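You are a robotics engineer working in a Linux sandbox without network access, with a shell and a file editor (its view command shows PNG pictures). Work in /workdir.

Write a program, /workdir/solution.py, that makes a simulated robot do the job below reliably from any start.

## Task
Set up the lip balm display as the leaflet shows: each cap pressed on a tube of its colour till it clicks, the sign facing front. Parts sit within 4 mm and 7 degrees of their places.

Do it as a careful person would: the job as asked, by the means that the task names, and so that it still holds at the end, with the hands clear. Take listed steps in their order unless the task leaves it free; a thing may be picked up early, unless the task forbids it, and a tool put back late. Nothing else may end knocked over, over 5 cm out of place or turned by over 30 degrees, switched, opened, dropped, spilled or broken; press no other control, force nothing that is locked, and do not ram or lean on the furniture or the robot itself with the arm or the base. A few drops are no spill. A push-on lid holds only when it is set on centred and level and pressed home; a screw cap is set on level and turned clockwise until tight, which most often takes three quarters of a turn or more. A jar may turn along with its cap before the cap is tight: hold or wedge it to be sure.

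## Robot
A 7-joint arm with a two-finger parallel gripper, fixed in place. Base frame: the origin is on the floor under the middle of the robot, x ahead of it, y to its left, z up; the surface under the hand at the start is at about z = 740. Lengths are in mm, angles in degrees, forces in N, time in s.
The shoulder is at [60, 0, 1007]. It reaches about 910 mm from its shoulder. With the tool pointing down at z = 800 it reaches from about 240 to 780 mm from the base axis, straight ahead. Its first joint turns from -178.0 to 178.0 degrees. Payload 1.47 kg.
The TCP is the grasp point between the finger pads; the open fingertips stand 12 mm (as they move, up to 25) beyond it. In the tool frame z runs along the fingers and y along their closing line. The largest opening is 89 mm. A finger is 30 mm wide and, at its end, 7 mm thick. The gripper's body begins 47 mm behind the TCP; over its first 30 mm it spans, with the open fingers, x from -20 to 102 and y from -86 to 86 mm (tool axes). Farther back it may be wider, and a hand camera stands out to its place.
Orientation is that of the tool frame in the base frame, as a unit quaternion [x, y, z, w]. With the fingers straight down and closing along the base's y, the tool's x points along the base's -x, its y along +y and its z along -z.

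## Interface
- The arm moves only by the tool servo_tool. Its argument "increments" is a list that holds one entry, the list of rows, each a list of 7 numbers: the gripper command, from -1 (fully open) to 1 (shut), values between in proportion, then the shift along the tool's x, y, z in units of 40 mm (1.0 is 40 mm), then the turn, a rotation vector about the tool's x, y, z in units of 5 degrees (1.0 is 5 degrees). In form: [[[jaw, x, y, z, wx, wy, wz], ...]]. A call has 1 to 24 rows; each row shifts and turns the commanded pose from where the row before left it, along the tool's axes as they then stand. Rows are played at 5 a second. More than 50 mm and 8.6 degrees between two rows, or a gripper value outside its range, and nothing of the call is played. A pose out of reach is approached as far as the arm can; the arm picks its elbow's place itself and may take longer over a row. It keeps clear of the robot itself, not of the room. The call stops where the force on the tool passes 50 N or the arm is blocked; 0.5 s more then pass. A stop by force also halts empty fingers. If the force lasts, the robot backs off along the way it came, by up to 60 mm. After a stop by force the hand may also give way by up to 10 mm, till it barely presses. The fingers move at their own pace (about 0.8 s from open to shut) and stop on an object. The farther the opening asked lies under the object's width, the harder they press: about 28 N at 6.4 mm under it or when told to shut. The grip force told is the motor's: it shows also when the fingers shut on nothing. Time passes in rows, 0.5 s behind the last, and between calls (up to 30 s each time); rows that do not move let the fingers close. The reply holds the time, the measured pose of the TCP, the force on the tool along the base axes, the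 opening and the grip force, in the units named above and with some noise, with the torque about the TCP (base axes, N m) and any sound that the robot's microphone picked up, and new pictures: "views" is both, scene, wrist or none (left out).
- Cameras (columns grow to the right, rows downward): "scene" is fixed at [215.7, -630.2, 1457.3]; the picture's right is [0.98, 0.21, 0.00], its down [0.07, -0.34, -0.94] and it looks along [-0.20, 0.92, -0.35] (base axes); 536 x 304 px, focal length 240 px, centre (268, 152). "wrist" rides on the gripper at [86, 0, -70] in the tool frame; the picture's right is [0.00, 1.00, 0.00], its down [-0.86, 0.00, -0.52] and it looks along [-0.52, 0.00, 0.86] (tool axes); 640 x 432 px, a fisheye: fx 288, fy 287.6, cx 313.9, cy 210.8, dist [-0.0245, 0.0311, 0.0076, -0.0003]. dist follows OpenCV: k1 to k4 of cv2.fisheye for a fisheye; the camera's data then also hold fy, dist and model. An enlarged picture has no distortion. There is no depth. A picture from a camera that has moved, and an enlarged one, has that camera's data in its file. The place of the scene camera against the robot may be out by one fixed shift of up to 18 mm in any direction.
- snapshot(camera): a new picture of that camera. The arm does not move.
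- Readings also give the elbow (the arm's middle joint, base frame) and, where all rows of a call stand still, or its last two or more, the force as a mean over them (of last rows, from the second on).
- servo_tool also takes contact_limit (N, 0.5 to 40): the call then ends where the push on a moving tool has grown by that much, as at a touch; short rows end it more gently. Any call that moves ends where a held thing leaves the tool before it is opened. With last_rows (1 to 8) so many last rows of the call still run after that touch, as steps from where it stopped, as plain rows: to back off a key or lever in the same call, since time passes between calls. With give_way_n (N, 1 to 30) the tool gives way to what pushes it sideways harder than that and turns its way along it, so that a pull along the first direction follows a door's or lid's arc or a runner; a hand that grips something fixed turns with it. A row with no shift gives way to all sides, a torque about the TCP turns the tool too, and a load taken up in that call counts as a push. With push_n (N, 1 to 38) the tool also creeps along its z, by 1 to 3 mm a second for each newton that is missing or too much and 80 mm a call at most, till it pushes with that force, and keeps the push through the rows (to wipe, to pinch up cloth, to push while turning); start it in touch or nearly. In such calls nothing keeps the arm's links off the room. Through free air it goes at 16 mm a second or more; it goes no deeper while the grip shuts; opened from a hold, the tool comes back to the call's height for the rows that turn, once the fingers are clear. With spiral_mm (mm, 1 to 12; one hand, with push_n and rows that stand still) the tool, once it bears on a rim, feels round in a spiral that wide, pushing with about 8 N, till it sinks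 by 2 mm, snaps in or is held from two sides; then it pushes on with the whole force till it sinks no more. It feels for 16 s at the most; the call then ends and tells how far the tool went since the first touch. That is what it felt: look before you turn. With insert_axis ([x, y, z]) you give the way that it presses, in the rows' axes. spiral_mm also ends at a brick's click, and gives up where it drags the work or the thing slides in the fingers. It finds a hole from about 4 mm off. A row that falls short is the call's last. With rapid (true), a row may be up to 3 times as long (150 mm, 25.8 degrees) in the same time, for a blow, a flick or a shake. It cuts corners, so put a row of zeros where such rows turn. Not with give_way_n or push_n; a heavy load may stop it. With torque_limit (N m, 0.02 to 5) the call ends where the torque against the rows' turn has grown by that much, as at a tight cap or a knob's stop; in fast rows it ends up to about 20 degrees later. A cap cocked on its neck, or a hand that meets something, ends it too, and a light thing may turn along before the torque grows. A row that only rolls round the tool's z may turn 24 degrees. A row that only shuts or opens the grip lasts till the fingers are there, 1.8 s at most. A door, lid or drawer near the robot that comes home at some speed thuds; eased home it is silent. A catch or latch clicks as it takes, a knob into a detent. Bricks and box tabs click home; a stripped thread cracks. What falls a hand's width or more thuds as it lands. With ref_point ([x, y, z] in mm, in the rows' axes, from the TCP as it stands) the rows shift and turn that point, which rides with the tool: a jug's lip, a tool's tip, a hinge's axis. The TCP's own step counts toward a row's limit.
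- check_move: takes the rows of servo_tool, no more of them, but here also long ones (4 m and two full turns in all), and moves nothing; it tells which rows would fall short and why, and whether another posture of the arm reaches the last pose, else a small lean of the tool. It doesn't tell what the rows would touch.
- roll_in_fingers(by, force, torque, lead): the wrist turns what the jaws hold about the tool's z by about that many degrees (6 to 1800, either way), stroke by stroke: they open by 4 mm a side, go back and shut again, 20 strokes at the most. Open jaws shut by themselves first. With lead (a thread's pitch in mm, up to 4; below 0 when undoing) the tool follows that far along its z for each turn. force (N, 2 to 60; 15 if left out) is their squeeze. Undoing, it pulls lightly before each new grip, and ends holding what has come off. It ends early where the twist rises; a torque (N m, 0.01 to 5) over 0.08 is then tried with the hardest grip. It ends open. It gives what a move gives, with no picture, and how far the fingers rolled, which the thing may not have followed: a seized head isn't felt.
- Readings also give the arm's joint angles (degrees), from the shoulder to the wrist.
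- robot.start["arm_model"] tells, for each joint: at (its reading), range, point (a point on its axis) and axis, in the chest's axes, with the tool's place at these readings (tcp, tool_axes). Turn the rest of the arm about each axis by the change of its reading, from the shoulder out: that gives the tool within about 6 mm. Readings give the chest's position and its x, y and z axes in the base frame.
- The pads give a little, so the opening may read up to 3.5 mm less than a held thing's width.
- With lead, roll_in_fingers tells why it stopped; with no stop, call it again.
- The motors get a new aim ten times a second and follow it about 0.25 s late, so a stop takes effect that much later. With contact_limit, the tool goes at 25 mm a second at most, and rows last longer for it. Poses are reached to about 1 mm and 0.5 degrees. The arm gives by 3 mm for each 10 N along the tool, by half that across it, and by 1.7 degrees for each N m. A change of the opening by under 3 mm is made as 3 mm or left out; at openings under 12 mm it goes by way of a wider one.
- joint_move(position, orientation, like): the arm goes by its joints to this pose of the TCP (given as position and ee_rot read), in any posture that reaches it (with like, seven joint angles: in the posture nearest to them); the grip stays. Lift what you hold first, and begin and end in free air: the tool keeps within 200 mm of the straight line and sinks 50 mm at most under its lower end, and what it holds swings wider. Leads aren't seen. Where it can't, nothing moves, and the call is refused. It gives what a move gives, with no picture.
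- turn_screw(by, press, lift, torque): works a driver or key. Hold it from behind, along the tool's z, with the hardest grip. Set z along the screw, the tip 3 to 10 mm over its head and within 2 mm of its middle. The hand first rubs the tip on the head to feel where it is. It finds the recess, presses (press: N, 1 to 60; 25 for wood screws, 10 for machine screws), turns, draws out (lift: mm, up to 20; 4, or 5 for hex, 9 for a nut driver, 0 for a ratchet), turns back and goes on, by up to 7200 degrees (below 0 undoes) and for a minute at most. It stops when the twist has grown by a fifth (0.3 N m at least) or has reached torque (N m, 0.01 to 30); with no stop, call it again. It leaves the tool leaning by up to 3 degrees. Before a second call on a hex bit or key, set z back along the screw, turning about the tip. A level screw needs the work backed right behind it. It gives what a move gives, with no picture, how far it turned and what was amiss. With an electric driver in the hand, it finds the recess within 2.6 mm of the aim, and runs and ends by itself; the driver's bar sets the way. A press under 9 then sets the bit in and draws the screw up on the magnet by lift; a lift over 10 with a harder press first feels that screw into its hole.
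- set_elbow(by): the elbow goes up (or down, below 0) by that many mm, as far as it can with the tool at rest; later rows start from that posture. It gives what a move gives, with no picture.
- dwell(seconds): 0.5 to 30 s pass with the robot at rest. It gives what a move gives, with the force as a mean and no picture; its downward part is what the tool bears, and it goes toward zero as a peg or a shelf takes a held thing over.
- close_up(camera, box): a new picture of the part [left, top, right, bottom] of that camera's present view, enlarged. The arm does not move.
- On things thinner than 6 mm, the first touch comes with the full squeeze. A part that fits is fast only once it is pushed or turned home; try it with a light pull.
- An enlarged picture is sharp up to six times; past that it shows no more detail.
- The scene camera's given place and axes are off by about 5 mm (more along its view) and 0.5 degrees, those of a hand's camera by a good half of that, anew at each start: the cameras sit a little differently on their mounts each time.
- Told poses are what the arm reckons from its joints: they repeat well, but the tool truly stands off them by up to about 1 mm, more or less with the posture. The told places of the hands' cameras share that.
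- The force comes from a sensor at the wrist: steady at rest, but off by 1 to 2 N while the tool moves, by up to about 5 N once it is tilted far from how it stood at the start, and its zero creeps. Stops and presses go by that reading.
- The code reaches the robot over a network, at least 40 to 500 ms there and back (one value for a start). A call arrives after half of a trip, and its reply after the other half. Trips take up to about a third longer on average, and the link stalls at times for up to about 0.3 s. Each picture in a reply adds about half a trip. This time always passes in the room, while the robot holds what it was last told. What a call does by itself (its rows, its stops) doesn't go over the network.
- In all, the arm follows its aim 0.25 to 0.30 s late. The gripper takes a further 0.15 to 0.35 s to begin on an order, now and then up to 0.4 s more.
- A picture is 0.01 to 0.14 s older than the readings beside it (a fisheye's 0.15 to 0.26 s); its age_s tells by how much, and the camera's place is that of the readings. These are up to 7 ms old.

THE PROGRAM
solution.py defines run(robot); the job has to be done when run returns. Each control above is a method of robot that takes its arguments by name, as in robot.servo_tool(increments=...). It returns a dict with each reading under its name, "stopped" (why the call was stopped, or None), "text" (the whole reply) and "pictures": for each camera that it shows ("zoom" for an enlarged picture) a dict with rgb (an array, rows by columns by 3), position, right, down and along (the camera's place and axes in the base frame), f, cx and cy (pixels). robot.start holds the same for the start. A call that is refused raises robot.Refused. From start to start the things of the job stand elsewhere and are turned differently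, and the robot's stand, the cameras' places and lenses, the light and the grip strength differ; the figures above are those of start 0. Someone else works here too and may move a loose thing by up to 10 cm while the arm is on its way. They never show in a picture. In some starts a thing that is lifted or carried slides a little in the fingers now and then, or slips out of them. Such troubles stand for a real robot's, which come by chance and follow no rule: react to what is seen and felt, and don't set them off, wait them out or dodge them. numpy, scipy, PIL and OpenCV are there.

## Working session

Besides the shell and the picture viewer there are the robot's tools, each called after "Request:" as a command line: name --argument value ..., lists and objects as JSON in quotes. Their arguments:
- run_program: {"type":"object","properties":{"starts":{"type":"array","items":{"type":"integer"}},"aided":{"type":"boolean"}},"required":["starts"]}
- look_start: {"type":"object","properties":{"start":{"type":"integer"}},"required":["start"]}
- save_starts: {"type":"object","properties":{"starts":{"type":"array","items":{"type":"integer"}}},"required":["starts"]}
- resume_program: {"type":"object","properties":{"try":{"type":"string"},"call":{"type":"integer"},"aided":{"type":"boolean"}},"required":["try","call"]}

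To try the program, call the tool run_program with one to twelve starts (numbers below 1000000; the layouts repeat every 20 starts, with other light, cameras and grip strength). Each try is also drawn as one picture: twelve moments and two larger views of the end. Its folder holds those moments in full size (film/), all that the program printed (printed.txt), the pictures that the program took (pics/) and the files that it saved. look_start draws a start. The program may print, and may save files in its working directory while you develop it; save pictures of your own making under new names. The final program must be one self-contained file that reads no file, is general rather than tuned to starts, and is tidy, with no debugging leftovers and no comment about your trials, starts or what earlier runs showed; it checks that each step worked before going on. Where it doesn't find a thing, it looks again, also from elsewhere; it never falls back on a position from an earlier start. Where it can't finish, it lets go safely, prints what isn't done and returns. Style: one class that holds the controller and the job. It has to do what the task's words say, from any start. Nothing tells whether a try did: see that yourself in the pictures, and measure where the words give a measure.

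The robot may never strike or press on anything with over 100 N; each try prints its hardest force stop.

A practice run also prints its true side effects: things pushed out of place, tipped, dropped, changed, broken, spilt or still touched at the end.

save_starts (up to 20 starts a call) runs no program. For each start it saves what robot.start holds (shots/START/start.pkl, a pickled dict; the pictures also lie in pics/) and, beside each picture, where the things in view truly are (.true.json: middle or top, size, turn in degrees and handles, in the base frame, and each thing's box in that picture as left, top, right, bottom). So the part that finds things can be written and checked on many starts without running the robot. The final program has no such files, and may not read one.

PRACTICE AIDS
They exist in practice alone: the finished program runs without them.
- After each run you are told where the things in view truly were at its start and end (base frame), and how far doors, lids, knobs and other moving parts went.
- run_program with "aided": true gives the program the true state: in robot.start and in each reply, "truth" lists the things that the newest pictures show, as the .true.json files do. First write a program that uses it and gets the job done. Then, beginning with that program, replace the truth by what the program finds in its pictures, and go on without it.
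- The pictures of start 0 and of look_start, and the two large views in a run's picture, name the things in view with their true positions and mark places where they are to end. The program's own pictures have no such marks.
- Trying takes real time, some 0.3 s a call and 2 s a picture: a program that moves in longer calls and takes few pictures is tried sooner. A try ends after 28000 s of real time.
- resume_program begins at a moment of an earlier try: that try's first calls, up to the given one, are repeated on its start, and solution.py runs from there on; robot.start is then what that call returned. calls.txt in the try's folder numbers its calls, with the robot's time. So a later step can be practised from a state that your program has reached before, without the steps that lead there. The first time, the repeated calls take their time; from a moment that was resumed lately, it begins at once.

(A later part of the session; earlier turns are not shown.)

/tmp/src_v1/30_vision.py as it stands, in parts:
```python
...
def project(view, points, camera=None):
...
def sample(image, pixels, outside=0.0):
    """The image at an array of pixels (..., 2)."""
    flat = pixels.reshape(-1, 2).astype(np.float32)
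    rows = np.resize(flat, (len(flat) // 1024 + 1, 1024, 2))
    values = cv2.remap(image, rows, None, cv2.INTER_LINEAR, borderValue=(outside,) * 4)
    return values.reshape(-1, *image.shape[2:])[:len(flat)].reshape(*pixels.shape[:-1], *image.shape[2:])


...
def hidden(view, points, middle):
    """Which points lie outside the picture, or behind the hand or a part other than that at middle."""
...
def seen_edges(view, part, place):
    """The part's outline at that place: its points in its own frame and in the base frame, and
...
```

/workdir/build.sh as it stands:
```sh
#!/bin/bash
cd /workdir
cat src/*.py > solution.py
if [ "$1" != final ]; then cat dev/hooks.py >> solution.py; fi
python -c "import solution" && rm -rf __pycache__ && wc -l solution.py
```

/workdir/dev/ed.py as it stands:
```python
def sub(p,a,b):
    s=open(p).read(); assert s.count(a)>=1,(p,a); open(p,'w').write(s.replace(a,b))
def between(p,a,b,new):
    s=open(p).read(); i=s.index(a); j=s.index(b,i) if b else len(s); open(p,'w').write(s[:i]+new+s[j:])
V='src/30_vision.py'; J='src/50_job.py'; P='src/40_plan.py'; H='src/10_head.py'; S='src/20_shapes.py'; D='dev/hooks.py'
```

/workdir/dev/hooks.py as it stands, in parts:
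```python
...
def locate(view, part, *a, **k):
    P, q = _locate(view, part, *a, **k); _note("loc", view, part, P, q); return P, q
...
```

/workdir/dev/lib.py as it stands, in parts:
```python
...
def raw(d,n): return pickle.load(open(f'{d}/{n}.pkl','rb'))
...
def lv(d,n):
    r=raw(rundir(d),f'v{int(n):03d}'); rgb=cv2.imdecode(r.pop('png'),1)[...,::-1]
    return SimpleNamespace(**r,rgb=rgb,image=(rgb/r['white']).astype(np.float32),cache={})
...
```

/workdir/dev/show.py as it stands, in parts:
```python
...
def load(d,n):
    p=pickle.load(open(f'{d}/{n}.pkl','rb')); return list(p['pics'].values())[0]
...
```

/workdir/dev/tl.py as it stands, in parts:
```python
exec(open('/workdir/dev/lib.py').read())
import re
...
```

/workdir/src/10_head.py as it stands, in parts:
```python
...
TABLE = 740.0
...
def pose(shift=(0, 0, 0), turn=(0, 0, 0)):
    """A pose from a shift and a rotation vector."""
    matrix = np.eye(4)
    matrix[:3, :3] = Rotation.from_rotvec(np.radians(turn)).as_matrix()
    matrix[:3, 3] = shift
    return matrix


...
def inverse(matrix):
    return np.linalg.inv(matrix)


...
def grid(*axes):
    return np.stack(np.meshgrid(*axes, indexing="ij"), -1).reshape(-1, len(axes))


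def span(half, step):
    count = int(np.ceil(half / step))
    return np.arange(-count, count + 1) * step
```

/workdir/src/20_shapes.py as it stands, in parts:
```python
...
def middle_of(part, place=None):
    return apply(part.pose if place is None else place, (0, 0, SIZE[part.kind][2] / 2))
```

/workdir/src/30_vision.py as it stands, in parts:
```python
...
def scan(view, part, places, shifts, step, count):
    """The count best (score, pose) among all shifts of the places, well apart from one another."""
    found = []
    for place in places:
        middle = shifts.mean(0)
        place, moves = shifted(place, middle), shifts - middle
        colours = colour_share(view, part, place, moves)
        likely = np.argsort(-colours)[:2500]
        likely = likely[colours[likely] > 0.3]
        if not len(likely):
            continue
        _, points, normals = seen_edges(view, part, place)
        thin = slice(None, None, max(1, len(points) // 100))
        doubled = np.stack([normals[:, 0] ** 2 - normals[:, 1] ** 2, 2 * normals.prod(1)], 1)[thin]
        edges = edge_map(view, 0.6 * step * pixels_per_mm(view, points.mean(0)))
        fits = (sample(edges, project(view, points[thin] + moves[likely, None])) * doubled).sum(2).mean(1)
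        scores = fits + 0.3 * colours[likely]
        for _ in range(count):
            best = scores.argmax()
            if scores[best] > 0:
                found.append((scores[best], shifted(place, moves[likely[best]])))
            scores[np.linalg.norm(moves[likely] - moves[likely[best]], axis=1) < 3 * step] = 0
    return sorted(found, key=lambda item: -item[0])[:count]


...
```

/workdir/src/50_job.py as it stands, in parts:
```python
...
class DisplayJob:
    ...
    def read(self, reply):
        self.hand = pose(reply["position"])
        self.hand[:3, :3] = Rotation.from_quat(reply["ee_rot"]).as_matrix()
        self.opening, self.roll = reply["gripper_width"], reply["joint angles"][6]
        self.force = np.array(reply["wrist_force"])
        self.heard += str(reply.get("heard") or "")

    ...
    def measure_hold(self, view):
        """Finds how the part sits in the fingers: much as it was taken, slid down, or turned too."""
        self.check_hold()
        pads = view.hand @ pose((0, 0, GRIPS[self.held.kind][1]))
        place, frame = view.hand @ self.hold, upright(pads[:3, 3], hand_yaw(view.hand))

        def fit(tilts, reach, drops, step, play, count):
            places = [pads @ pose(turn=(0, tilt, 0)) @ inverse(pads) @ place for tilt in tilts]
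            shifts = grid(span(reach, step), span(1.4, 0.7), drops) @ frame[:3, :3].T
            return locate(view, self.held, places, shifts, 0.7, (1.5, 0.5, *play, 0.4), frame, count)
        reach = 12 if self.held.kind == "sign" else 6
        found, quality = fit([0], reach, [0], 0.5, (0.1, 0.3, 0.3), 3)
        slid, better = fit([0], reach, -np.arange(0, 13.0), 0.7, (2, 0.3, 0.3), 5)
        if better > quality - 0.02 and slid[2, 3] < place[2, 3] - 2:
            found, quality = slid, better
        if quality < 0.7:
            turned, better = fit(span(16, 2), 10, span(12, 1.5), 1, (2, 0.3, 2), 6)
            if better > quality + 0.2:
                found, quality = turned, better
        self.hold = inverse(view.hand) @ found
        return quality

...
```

View /workdir/dev/out.png

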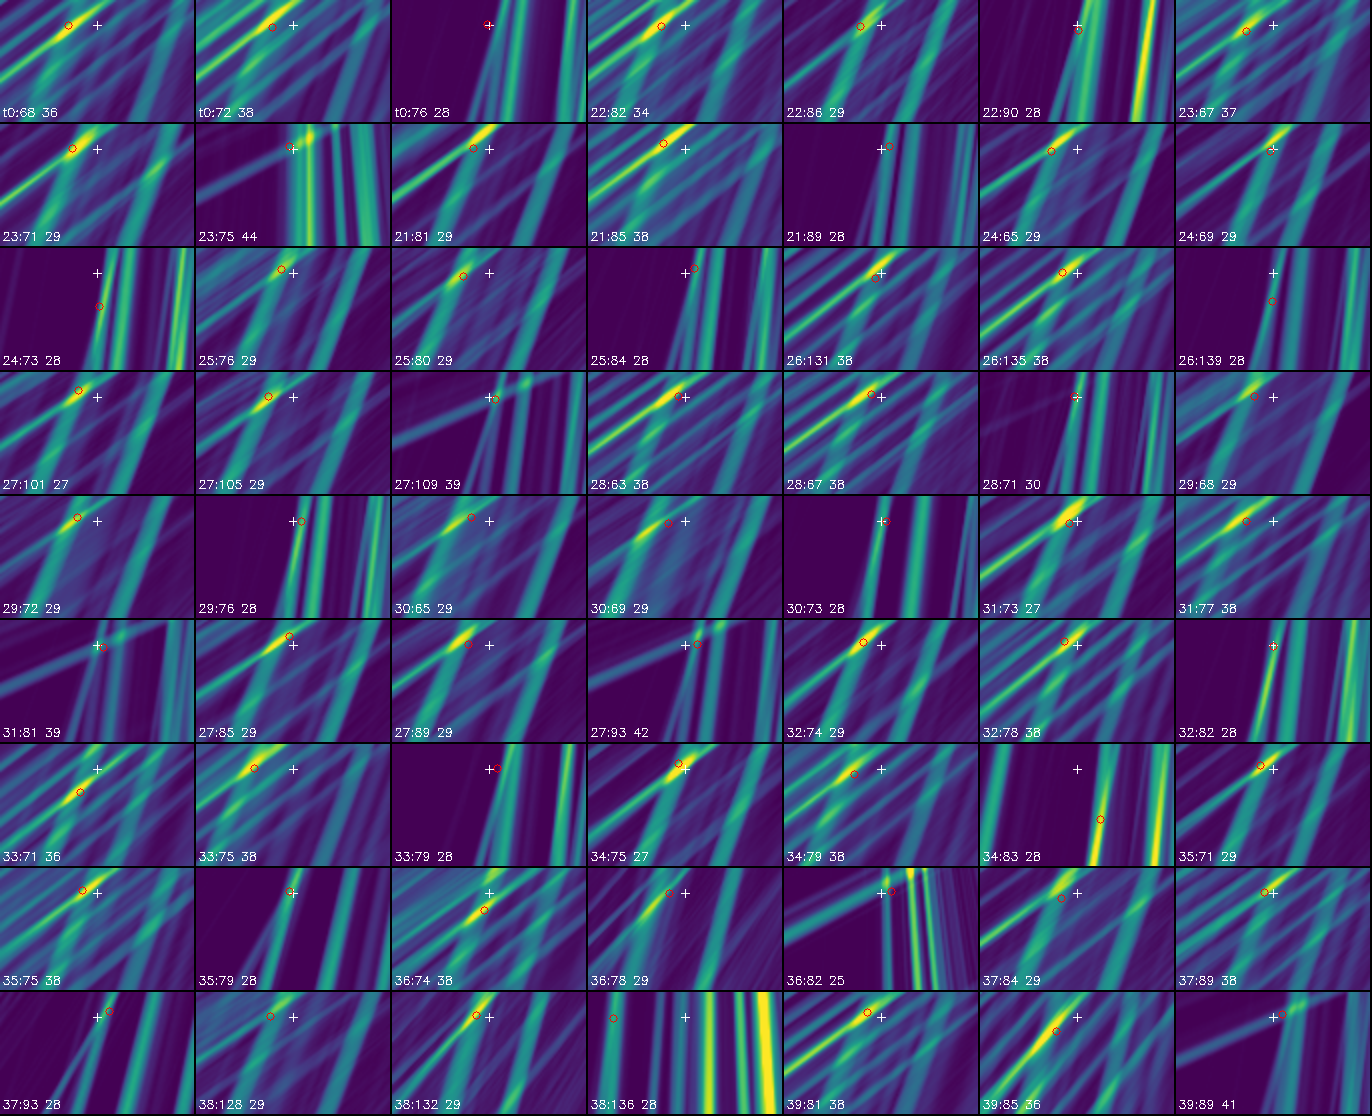

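```bash
cd /workdir && cat > /tmp/e.py <<'EOF'
exec(open('dev/ed.py').read())
sub(V,"""        _, points, normals = seen_edges(view, part, place)
        thin = slice(None, None, max(1, len(points) // 100))
""","""        _, points, normals = seen_edges(view, part, place)
        thin = slice(None, None, max(1, len(points) // 100))
        if count == 1:
            thin = ~hidden(view, points, middle_of(part, place))
""")
between(J,"        def fit(tilts, reach, drops, step, play, count):","        self.hold = inverse(view.hand) @ found","""        def fit(tilts, drops, play):
            places = [pads @ pose(turn=(0, tilt, 0)) @ inverse(pads) @ place for tilt in tilts]
            shifts = grid(span(6, 0.5), span(1.4, 0.7), -drops) @ frame[:3, :3].T
            return locate(view, self.held, places, shifts, 0.7, (1, 0.5, *play, 0.4), frame, 1)
        found, quality = fit([0], np.arange(0, 12, 0.7), (1, 0.3, 0.3))
        if found[2, 3] > place[2, 3] - 2:
            found, quality = fit([0], np.zeros(1), (0.1, 0.3, 0.3))
        if quality < 0.7:
            turned, better = fit(span(16, 2), np.arange(0, 12, 1.5), (2, 0.3, 2))
            if better > quality + 0.2:
                found, quality = turned, better
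""")
EOF
python /tmp/e.py && ./build.sh && python dev/th.py '0[12][078]'; grep -h "post.* err" runs/020_start3[2-6]/log.txt | grep -v "q 0.[3-6]" | cut -c1-150 | sed -n 1,40p
```

```text
1282 solution.py
tube 137 old mean [-0.44 -0.14 -0.08] sd [0.79 0.68 0.43] new mean [-0.45 -0.14 -0.1 ] sd [0.76 0.68 0.38] qmin 0.74
    /017_start0 24 old [ 2.5 -0.1  2.3] new [ 1.  -0.1  0.3] q 0.85 0.96 lean 0.2 dz -2.0
cap 132 old mean [-0.49 -0.14 -0.18] sd [0.7  0.62 0.39] new mean [-0.49 -0.14 -0.19] sd [0.71 0.62 0.41] qmin 0.74
    /017_start0 64 old [-1.1 -1.2 -1.6] new [-1.1 -1.2 -1.6] q 0.86 0.90 lean 0.1 dz 0.0
    017_start22 70 old [-1.5 -1.  -1.5] new [-1.5 -1.  -1.9] q 1.00 0.74 lean 0.0 dz 0.0
    020_start34 47 old [-1.  -1.2 -0.4] new [-1.4 -1.2 -1. ] q 1.00 1.00 lean 0.1 dz -6.5
post 42 old mean [-0.13  0.08  0.01] sd [1.28 0.68 0.78] new mean [-0.51  0.06 -0.14] sd [0.8  0.7  0.54] qmin 0.62
    018_start31 73 old [-0.5 -0.5  0.3] new [-3.3 -0.6 -2.4] q 0.76 0.93 lean 1.7 dz -2.6
    020_start33 71 old [3.4 1.4 3. ] new [-0.6  1.3  0.1] q 0.87 0.94 lean 0.1 dz -2.9
    020_start34 79 old [-2.5 -0.3 -1.7] new [-0.4 -0.3  0.7] q 0.93 0.69 lean 0.2 dz 0.0
    020_start36 74 old [2.3 0.6 2.2] new [-0.9  0.3 -0.6] q 0.81 0.96 lean 0.3 dz -2.8
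    020_start39 85 old [-0.  -0.8  1.3] new [-1.2 -0.6 -0.6] q 0.85 0.92 lean 0.2 dz -2.4
sign 21 old mean [0.32 0.01 0.22] sd [0.78 0.76 2.55] new mean [ 0.8   0.03 -1.12] sd [2.6  0.73 2.08] qmin 0.7
    /017_start0 76 old [1.8 0.4 0. ] new [ 2.6  0.2 -2.8] q 0.95 0.93 lean 2.1 dz -2.8
    018_start21 89 old [-0.1  0.4 -0.3] new [-0.7  0.3 -5.8] q 0.98 0.73 lean 0.2 dz -5.5
    018_start24 73 old [1.3 0.2 4.2] new [0.7 0.1 0.5] q 0.93 0.95 lean 0.1 dz -3.7
    018_start26 139 old [0.5 1.  3.6] new [-0.   1.   0.8] q 0.94 0.94 lean 0.1 dz -2.8
    018_start29 76 old [0.1 1.2 0.1] new [-0.4  1.4 -2.7] q 0.87 0.91 lean 0.1 dz -2.8
    020_start32 82 old [0.2 0.2 0.2] new [-0.9  0.3 -5.8] q 0.97 0.95 lean 0.2 dz -6.0
    020_start34 83 old [ 0.3 -1.1  6.3] new [-0.9 -1.1 -5.4] q 0.90 0.86 lean 0.0 dz -11.7
    020_start36 82 old [-0.6 -0.4 -0.3] new [ 0.7 -0.3 -1.7] q 0.89 0.98 lean 4.1 dz -1.4
    020_start38 136 old [-0.4 -1.1 -8. ] new [11.7 -0.7  0.2] q 0.90 0.80 lean 0.3 dz -0.0
[  44.5]   loc v17 post  [632.4 293.9 744. ] yaw -140.5 lean 1.2 q 0.98 err [-0.9 -0.4  0.5] tilt 0 yaw -140.0
[  44.5]   loc v17 post  [591.9 339.5 744. ] yaw -49.8 lean 0.3 q 0.98 err [-1.4 -0.7  0.5] tilt 0 yaw -50.0
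[ 538.6]     loc v72 post  [591.7 341.8 744. ] yaw -49.8 lean 1.0 q 0.97 err [-0.5  1.1  0.5] tilt 0 yaw -50.0
[ 540.8]     loc v73 post  [591.8 341.7 744. ] yaw -50.7 lean 0.9 q 0.93 err [-0.4  1.1  0.5] tilt 0 yaw -50.0
[ 558.1]     hold v74 post  [471.8 237.9 811.2] yaw -173.6 lean 0.3 q 0.93 err [-0.5  0.8 -0.3] tilt 0 yaw -174.0
[ 581.0]     loc v75 post  [472.8 238.  762. ] yaw -174.1 lean 0.3 q 0.86 err [0.1 0.  0.5] tilt 0 yaw -174.0
[ 584.3]     loc v76 post  [632.  293.8 744. ] yaw -140.2 lean 0.2 q 0.97 err [-0.   0.   0.5] tilt 0 yaw -140.0
[ 586.7]     loc v77 post  [632.2 293.2 744. ] yaw -139.0 lean 0.5 q 0.97 err [-0.  -0.3  0.5] tilt 0 yaw -140.0
[ 605.1]     hold v78 post  [337.  221.5 812.1] yaw 6.6 lean 0.7 q 0.85 err [-0.3  0.4 -0.4] tilt 0 yaw 7.0
[ 616.2]     loc v79 post  [338.1 222.  762. ] yaw 6.8 lean 0.2 q 0.81 err [-0.8  0.1  0.5] tilt 0 yaw 7.0
[  43.6]   loc v17 post  [ 515.8 -271.7  744. ] yaw -80.5 lean 0.7 q 0.99 err [ 1.5 -2.   0.5] tilt 0 yaw -81.0
[  43.6]   loc v17 post  [ 525.6 -332.9  744. ] yaw -170.7 lean 1.5 q 0.86 err [ 1.2 -3.2  0.5] tilt 0 yaw -171.0
[ 516.1]     loc v69 post  [ 517.4 -269.4  744. ] yaw -80.6 lean 1.2 q 0.97 err [ 2.1 -0.6  0.5] tilt 0 yaw -81.0
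[ 518.1]     loc v70 post  [ 516.8 -269.6  744. ] yaw -81.4 lean 0.9 q 0.97 err [ 1.9 -0.8  0.5] tilt 0 yaw -81.0
[ 534.4]     hold v71 post  [ 546.4 -165.9  811.5] yaw 166.7 lean 0.3 q 0.87 err [ 0.6 -3.6  3. ] tilt 0 yaw 167.0
[ 614.3]     loc v72 post  [ 546.4 -163.2  762. ] yaw 167.7 lean 0.1 q 0.99 err [ 1.4 -1.1  0.5] tilt 0 yaw 167.0
[ 629.4]     loc v73 post  [ 525.1 -331.4  744. ] yaw -170.2 lean 1.4 q 0.99 err [ 0.9 -1.9  0.5] tilt 0 yaw -171.0
[ 631.3]     loc v74 post  [ 525.1 -332.3  744. ] yaw -170.9 lean 1.6 q 0.94 err [ 0.8 -2.5  0.5] tilt 0 yaw -171.0
[ 649.2]     hold v75 post  [ 413.3 -136.6  813.2] yaw -13.5 lean 0.4 q 0.93 err [ 1.2 -0.2  0.7] tilt 0 yaw -13.0
[ 660.3]     loc v76 post  [ 414.2 -131.3  762. ] yaw -13.0 lean 0.2 q 0.93 err [ 1.1 -0.5  0.5] tilt 0 yaw -13.0
[  47.0]   loc v10 post  [677.6 123.3 744. ] yaw -146.1 lean 0.5 q 0.96 err [ 0.1 -2.6  0.5] tilt 0 yaw -145.0
[  47.0]   loc v10 post  [645.9 172.7 744. ] yaw -56.8 lean 1.4 q 0.98 err [ 1.4 -3.1  0.5] tilt 0 yaw -55.0
[ 593.2]     loc v73 post  [641.9 177.1 744. ] yaw -56.2 lean 1.0 q 0.80 err [-0.4  0.3  0.5] tilt 0 yaw -55.0
[ 595.6]     loc v74 post  [642.  177.4 744. ] yaw -55.5 lean 1.0 q 0.90 err [-0.4  0.5  0.5] tilt 0 yaw -55.0
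[ 613.6]     hold v75 post  [528.1 215.6 811.8] yaw -178.3 lean 0.4 q 0.94 err [ 0.2 -0.8 -0.7] tilt 0 yaw -178.0
[ 625.7]     loc v76 post  [530.6 216.5 762. ] yaw -178.5 lean 0.4 q 0.97 err [ 0.3 -1.2  0.5] tilt 0 yaw -178.0
[ 629.1]     loc v77 post  [677. 125. 744.] yaw -146.3 lean 0.1 q 0.97 err [ 0.  -0.9  0.5] tilt 0 yaw -145.0
[ 631.5]     loc v78 post  [677.4 123.8 744. ] yaw -145.5 lean 0.6 q 0.93 err [ 0.1 -1.6  0.5] tilt 0 yaw -145.0
[ 650.6]     hold v79 post  [394.  208.4 809.8] yaw 1.5 lean 0.9 q 0.93 err [ 0.3 -2.5 -1.7] tilt 0 yaw 1.0
[ 672.2]     loc v80 post  [394.  212.3 762. ] yaw 1.7 lean 0.1 q 0.72 err [ 0.1 -0.8  0.5] tilt 0 yaw 2.0
[  53.7]   loc v13 post  [590.3 273.1 744. ] yaw -135.9 lean 1.1 q 0.94 err [3.1 0.9 0.5] tilt 0 yaw -136.0
[  53.7]   loc v13 post  [548.2 316.7 744. ] yaw -45.6 lean 1.2 q 0.90 err [3.  1.2 0.5] tilt 0 yaw -46.0
[ 486.9]     loc v69 post  [543.6 316.2 744. ] yaw -46.0 lean 1.0 q 0.99 err [0.3 0.4 0.5] tilt 0 yaw -46.0
[ 488.5]     loc v70 post  [543.9 316.3 744. ] yaw -45.5 lean 0.9 q 0.99 err [0.7 0.6 0.5] tilt 0 yaw -46.0
[ 506.3]     hold v71 post  [377.7 162.1 812. ] yaw 129.4 lean 0.3 q 0.90 err [ 0.4  0.2 -0.5] tilt 0 yaw 130.0
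[ 516.7]     loc v72 post  [377.2 161.  762. ] yaw 129.3 lean 0.1 q 0.97 err [1.2 0.1 0.5] tilt 0 yaw 129.0
[ 519.3]     loc v73 post  [588.3 272.4 744. ] yaw -135.2 lean 0.5 q 0.89 err [1.8 0.5 0.5] tilt 0 yaw -136.0
[ 521.0]     loc v74 post  [588.2 271.4 744. ] yaw -135.2 lean 0.6 q 0.94 err [ 1.8 -0.2  0.5] tilt 0 yaw -136.0
[ 536.0]     hold v75 post  [289.8 265.  812.2] yaw -50.6 lean 0.3 q 0.92 err [ 0.5 -0.  -0.3] tilt 0 yaw -50.0
[ 546.2]     loc v76 post  [290.7 266.5 762. ] yaw -50.2 lean 0.1 q 0.97 err [0.6 0.5 0.5] tilt 0 yaw -51.0
```

```bash
cd /workdir && for k in post sign; do grep -h -A1 "hold v.* $k" runs/020_start3[2-9]/log.txt | grep -- "->" | cut -c1-150 | head -12; echo; done; grep -h -A1 "hold v.* tube" runs/020_start3[2-3]/log.txt | grep -- "->" | cut -c1-150 | head -8; sed -n '/do_step left post/,/do_step right/p' runs/020_start33/log.txt | cut -c1-220 | head -20
```

```text
[ 558.1]        hold [ -0.56  -0.   121.9 ] -> [ -2.89  -0.8  121.9 ] turn [0.1  0.13 0.13]
[ 605.1]        hold [  0.45  -0.   121.3 ] -> [ -0.41   0.01 121.31] turn [ 0.33 -0.13  0.03]
[ 534.4]        hold [  0.4  -0.  120.3] -> [  2.1   -0.9  120.31] turn [-0.19  0.11  0.05]
[ 649.2]        hold [ -0.44  -0.   121.5 ] -> [ -5.47   0.75 120.7 ] turn [-0.2  -0.46  0.04]
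[ 613.6]        hold [ -0.27  -0.   120.3 ] -> [ -0.97   1.13 120.29] turn [0.12 0.06 0.05]
[ 650.6]        hold [  0.08  -0.   121.1 ] -> [ -4.84  -0.01 123.47] turn [0.29 0.83 0.  ]
[ 506.3]        hold [ -0.29  -0.   121.3 ] -> [ -1.41  -0.93 121.29] turn [ 0.08  0.17 -0.04]
[ 536.0]        hold [  0.4  -0.  121.1] -> [ -0.76   0.41 121.08] turn [-0.11  0.09 -0.07]
[ 511.6]        hold [  0.65  -0.   121.3 ] -> [  2.28  -0.56 121.31] turn [-0.22  0.08  0.05]
[ 547.2]        hold [-23.09  -0.   118.28] -> [-26.82  -0.14 118.19] turn [-0.13 -0.19 -0.05]
[ 507.9]        hold [  0.3  -0.  121.7] -> [  8.53  -0.31 122.59] turn [ 0.04  6.23 -0.08]
[ 584.9]        hold [  8.53  -0.31 122.59] -> [-12.09  -0.51 124.02] turn [ 0.1  -9.74  0.01]

[ 640.1]        hold [-0.04 -0.   72.1 ] -> [-0.03 -0.33 72.1 ] turn [ 0.1  -0.09  0.09]
[ 680.5]        hold [-0.13 -0.   72.1 ] -> [ 2.18  0.7  72.1 ] turn [-0.09  0.11  0.03]
[ 695.1]        hold [-0.02 -0.   72.1 ] -> [ 3.35  1.5  72.1 ] turn [-0.01  0.04  0.24]
[ 568.0]        hold [-20.38  -0.    72.2 ] -> [-20.85   0.7   72.25] turn [-0.04  0.13 -0.09]
[ 575.1]        hold [20.31 -0.   72.03] -> [20.95 -0.3  72.05] turn [-0.06 -0.04 -0.07]
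[ 666.0]        hold [-20.91  -0.    72.1 ] -> [-20.03  -0.47  72.17] turn [ 0.11  0.22 -0.12]
[ 755.8]        hold [-11.38  -0.    70.48] -> [-27.35  -0.12  75.08] turn [ 0.33 -8.82 -0.15]
[ 724.5]        hold [-0.8  -0.   71.32] -> [ 1.3   0.35 71.31] turn [-0.1   0.13 -0.14]

[  88.7]        hold [ 0.05 -0.   60.4 ] -> [ 0.41 -0.6  60.36] turn [ 0.72  0.04 -0.  ]
[ 122.3]        hold [ 0.21 -0.   60.6 ] -> [-0.26 -0.4  60.58] turn [ 0.11 -0.14 -0.  ]
[ 158.3]        hold [-1.2 -0.  60.2] -> [-1.23 -0.62 60.16] turn [0.59 0.04 0.  ]
[ 314.8]        hold [ 0.09 -0.   60.2 ] -> [ 0.8   0.5  60.19] turn [ 0.08 -0.01  0.  ]
[ 347.6]        hold [-0.14 -0.   59.9 ] -> [ 0.1   0.45 59.84] turn [ 0.37  0.37 -0.  ]
[ 380.8]        hold [ 0.03 -0.   60.2 ] -> [ 0.31  0.59 60.19] turn [ 0.11 -0.08  0.  ]
[  78.9]        hold [-0.47 -0.   59.5 ] -> [-0.69  0.33 59.46] turn [0.04 0.14 0.  ]
[ 110.3]        hold [-0.13 -0.   59.6 ] -> [ 0.23  0.04 59.56] turn [0.31 0.28 0.  ]
[ 511.8] > do_step left post  call 283
[ 511.8]   > pick post  call 283
[ 516.1]     loc v69 post  [ 517.4 -269.4  744. ] yaw -80.6 lean 1.2 q 0.97 err [ 2.1 -0.6  0.5] tilt 0 yaw -81.0
[ 518.1]     loc v70 post  [ 516.8 -269.6  744. ] yaw -81.4 lean 0.9 q 0.97 err [ 1.9 -0.8  0.5] tilt 0 yaw -81.0
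[ 522.7]     call 290 {'contact_limit': 5.0} p [516.4, -270.2, 864.3] F [-0.6, -0.4, 0.5] w 24.8 q7 -54.2 |  | 
[ 526.7]   > set_in left post call 292
[ 534.4]     hold v71 post  [ 546.4 -165.9  811.5] yaw 166.7 lean 0.3 q 0.87 err [ 0.6 -3.6  3. ] tilt 0 yaw 167.0
[ 534.4]        hold [  0.4  -0.  120.3] -> [  2.1   -0.9  120.31] turn [-0.19  0.11  0.05]
[ 534.4]     loc v71 stand  [492.1 -98.6 740. ] yaw 166.5 lean 0.0 q 0.90 err [ 1.1 -0.6  0. ] tilt 0 yaw 167.0
[ 534.4]     > find_hole   call 296
[ 537.9]       call 298 {'contact_limit': 5.0} p [545.9, -161.4, 915.3] F [-0.6, 0.0, 1.2] w 13.9 q7 69.2 | row 3: touch | 
[ 540.7]       call 300 {'contact_limit': 5.0} p [547.4, -161.2, 915.2] F [-0.4, 0.2, 0.3] w 13.9 q7 69.2 | row 4: touch | 
[ 543.5]       call 302 {'contact_limit': 5.0} p [546.6, -160.7, 915.3] F [-0.2, -0.3, 0.2] w 13.9 q7 69.3 | row 4: touch | 
[ 546.3]       call 304 {'contact_limit': 5.0} p [545.9, -160.3, 915.0] F [0.1, -0.4, 0.4] w 13.9 q7 69.5 | row 4: touch | 
[ 549.0]       call 306 {'contact_limit': 5.0} p [545.2, -161.2, 915.1] F [-0.5, -0.7, 0.7] w 13.9 q7 69.5 | row 4: touch | 
[ 551.8]       call 308 {'contact_limit': 5.0} p [545.3, -161.3, 915.3] F [-0.2, -0.4, 0.5] w 13.9 q7 69.4 | row 4: touch | 
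[ 554.5]       call 310 {'contact_limit': 5.0} p [546.8, -161.3, 915.2] F [-0.6, -0.4, 0.6] w 13.9 q7 69.4 | row 4: touch | 
[ 557.3]       call 312 {'contact_limit': 5.0} p [547.5, -161.1, 915.0] F [-0.5, 0.0, 1.4] w 13.9 q7 69.5 | row 4: touch | 
[ 560.2]       call 314 {'contact_limit': 5.0} p [547.5, -160.0, 915.2] F [0.1, -0.3, 0.6] w 13.9 q7 69.7 | row 4: touch | 
[ 563.0]       call 316 {'contact_limit': 5.0} p [546.7, -159.7, 915.2] F [-0.1, -0.5, 0.8] w 13.9 q7 69.8 | row 4: touch | 
```

```bash
cd /workdir && sed -n '/do_step sign/,$p' runs/020_start38/log.txt | cut -c1-200 | head -30; sed -n '/do_step sign/,$p' runs/020_start36/log.txt | cut -c1-200 | head -14; python - <<'EOF'
import json,glob,collections
T=collections.defaultdict(list)
for f in glob.glob('shots/*/pics/*.true.json'):
    d=json.load(open(f)); d=d if isinstance(d,list) else d.get('things',d)
    for t in d: T[t['name'].split()[-1]].append(t.get('tilt'))
print({k:collections.Counter(v) for k,v in T.items()})
EOF
```

```text
[ 733.7] > do_step sign  call 424
[ 733.7]   > pick sign  call 424
[ 738.7]     loc v134 sign  [766.8 230.7 746. ] yaw -43.5 lean 3.1 q 0.80 err [ 4.4  3.5 -0.1] tilt 5 yaw -44.0
[ 741.1]     loc v135 sign  [771.7 223.9 746. ] yaw -43.4 lean 2.1 q 0.91 err [ 9.5 -2.5 -0. ] tilt 5 yaw -44.0
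[ 745.5]     call 430 {'contact_limit': 5.0} p [766.3, 223.5, 817.0] F [0.3, -0.1, -0.1] w 25.2 q7 50.8 |  | 
[ 749.3]   > set_in sign call 432
[ 755.8]     hold v136 sign  [426.4 213.2 899.4] yaw 75.9 lean 8.8 q 0.90 err [ 1.  -0.7 -8. ] tilt 0 yaw 76.0
[ 755.8]        hold [-11.38  -0.    70.48] -> [-27.35  -0.12  75.08] turn [ 0.33 -8.82 -0.15]
[ 755.8]     loc v136 stand  [477.8 216.7 740. ] yaw 75.6 lean 0.0 q 0.90 err [0.8 0.7 0. ] tilt 0 yaw 75.0
[ 755.8]     > find_hole   call 435
[ 761.9]       call 437 {'contact_limit': 5.0} p [430.1, 228.9, 947.4] F [0.2, 0.2, 0.7] w 2.8 q7 -44.2 | row 16: touch | 
[ 764.7]       call 439 {'contact_limit': 5.0} p [430.5, 228.2, 947.5] F [0.1, 0.0, 0.7] w 2.8 q7 -44.3 | row 5: touch | 
[ 767.6]       call 441 {'contact_limit': 5.0} p [430.3, 228.9, 947.3] F [0.1, -0.2, 1.2] w 2.8 q7 -44.4 | row 5: touch | 
[ 770.4]       call 443 {'contact_limit': 5.0} p [429.4, 229.7, 947.3] F [0.3, 0.1, 1.0] w 2.8 q7 -44.2 | row 5: touch | 
[ 773.2]       call 445 {'contact_limit': 5.0} p [428.0, 228.6, 947.1] F [0.2, 0.0, 1.2] w 2.8 q7 -44.1 | row 5: touch | 
[ 778.5]       call 447 {'contact_limit': 5.0} p [428.8, 227.3, 916.4] F [0.3, 0.3, 0.4] w 2.8 q7 -47.5 |  | 
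[ 778.5]     > release call 447
[ 782.2]   > inspect sign call 449
[ 782.2]     loc v137 sign  [428.8 226.  840. ] yaw 75.9 lean 0.3 q 0.87 err [ 0.8 -0.9 -5. ] tilt 9 yaw 75.0
[ 782.2]   > press_home sign  call 450
[ 791.8]     call 454 {'contact_limit': 8} p [429.0, 226.1, 929.5] F [0.4, 0.5, 2.7] w 0.0 q7 -39.2 |  | 
[ 795.5] > withdraw  call 456
[ 796.8] end cpu 85
[ 557.5] > do_step sign  call 330
[ 557.5]   > pick sign  call 330
[ 560.2]     loc v80 sign  [760.7 224.5 746. ] yaw -51.4 lean 6.8 q 0.81 err [-0.5 10.9 -0.2] tilt 4 yaw -51.0
[ 562.5]     loc v81 sign  [762.5 215.4 746. ] yaw -51.3 lean 3.2 q 0.76 err [ 3.2  3.  -0.1] tilt 4 yaw -51.0
[ 566.9]     call 336 {'contact_limit': 5.0} p [746.3, 228.7, 818.0] F [-0.5, 0.1, -0.8] w 25.2 q7 54.8 |  | 
[ 570.7]   > set_in sign call 338
[ 575.1]     hold v82 sign  [499.3 217.1 905.7] yaw -43.7 lean 0.1 q 0.89 err [-0.7  0.1 -0.3] tilt 0 yaw -44.0
[ 575.1]        hold [20.31 -0.   72.03] -> [20.95 -0.3  72.05] turn [-0.06 -0.04 -0.07]
[ 575.1]     loc v82 stand  [464.3 180.4 740. ] yaw -43.4 lean 0.0 q 0.98 err [-0.7  1.4  0. ] tilt 0 yaw -43.0
[ 575.1]     > find_hole   call 341
[ 582.4]       call 343 {'contact_limit': 5.0} p [483.5, 231.7, 914.7] F [-0.3, 0.1, -1.2] w 2.9 q7 50.6 |  | 
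[ 584.0]       call 344 {'contact_limit': 5.0} p [484.4, 231.6, 911.7] F [-0.7, 0.1, -0.5] w 2.9 q7 50.5 | row 3: touch | 
[ 584.0]     > release call 344
[ 587.6]   > inspect sign call 346
{'stand': Counter({0: 40}), 'balm': Counter({0: 236}), 'post': Counter({0: 80}), 'sign': Counter({4: 40}), 'cap': Counter({0: 236, 90: 2}), 'block': Counter({0: 2}), 'board': Counter({0: 4})}
```

```bash
cd /workdir && cat > /tmp/m.py <<'EOF'
exec(open('/workdir/dev/lib.py').read())
import re
ims=[]
for d in sorted(glob.glob('runs/020_*'))+sorted(glob.glob('runs/018_start2[168]'))+['runs/017_start22']:
    fs=sorted(glob.glob(d+'/v0*.pkl'))
    vs=[lv(d,int(f[-7:-4])) for f in fs[:10]]
    v=[v for v in vs if v.fisheye is not None][-1]
    F=raw(d,'fits'); S=[f for f in F if f[2]=='stand' and f[6]>0.7][-1][5]
    # top-down rectified map round the stand
    g=grid(span(500,2.5),span(500,2.5),[0])+(S[0,3],S[1,3],TABLE)
    im=sample(v.image,project(v,g)).reshape(401,401,3)[::-1,::-1]
    im=np.clip(im[...,::-1]*150,0,255).astype(np.uint8).copy()
    c=(int(200+S[1,3]/2.5),int(200+(S[0,3]-60)/2.5))
    for r in (300,450,640): cv2.circle(im,c,int(r/2.5),(0,255,255),1)
    cv2.putText(im,d[-2:],(4,18),0,0.6,(0,255,255),2); ims.append(im[40:360,40:360]) 
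    cv2.putText(ims[-1],d[-2:],(4,18),0,0.6,(0,255,255),2)
while len(ims)%5: ims.append(ims[0]*0)
cv2.imwrite('dev/out.png',np.vstack([np.hstack(ims[i:i+5]) for i in range(0,len(ims),5)]))
EOF
python /tmp/m.py
```

```text
(no output)
```

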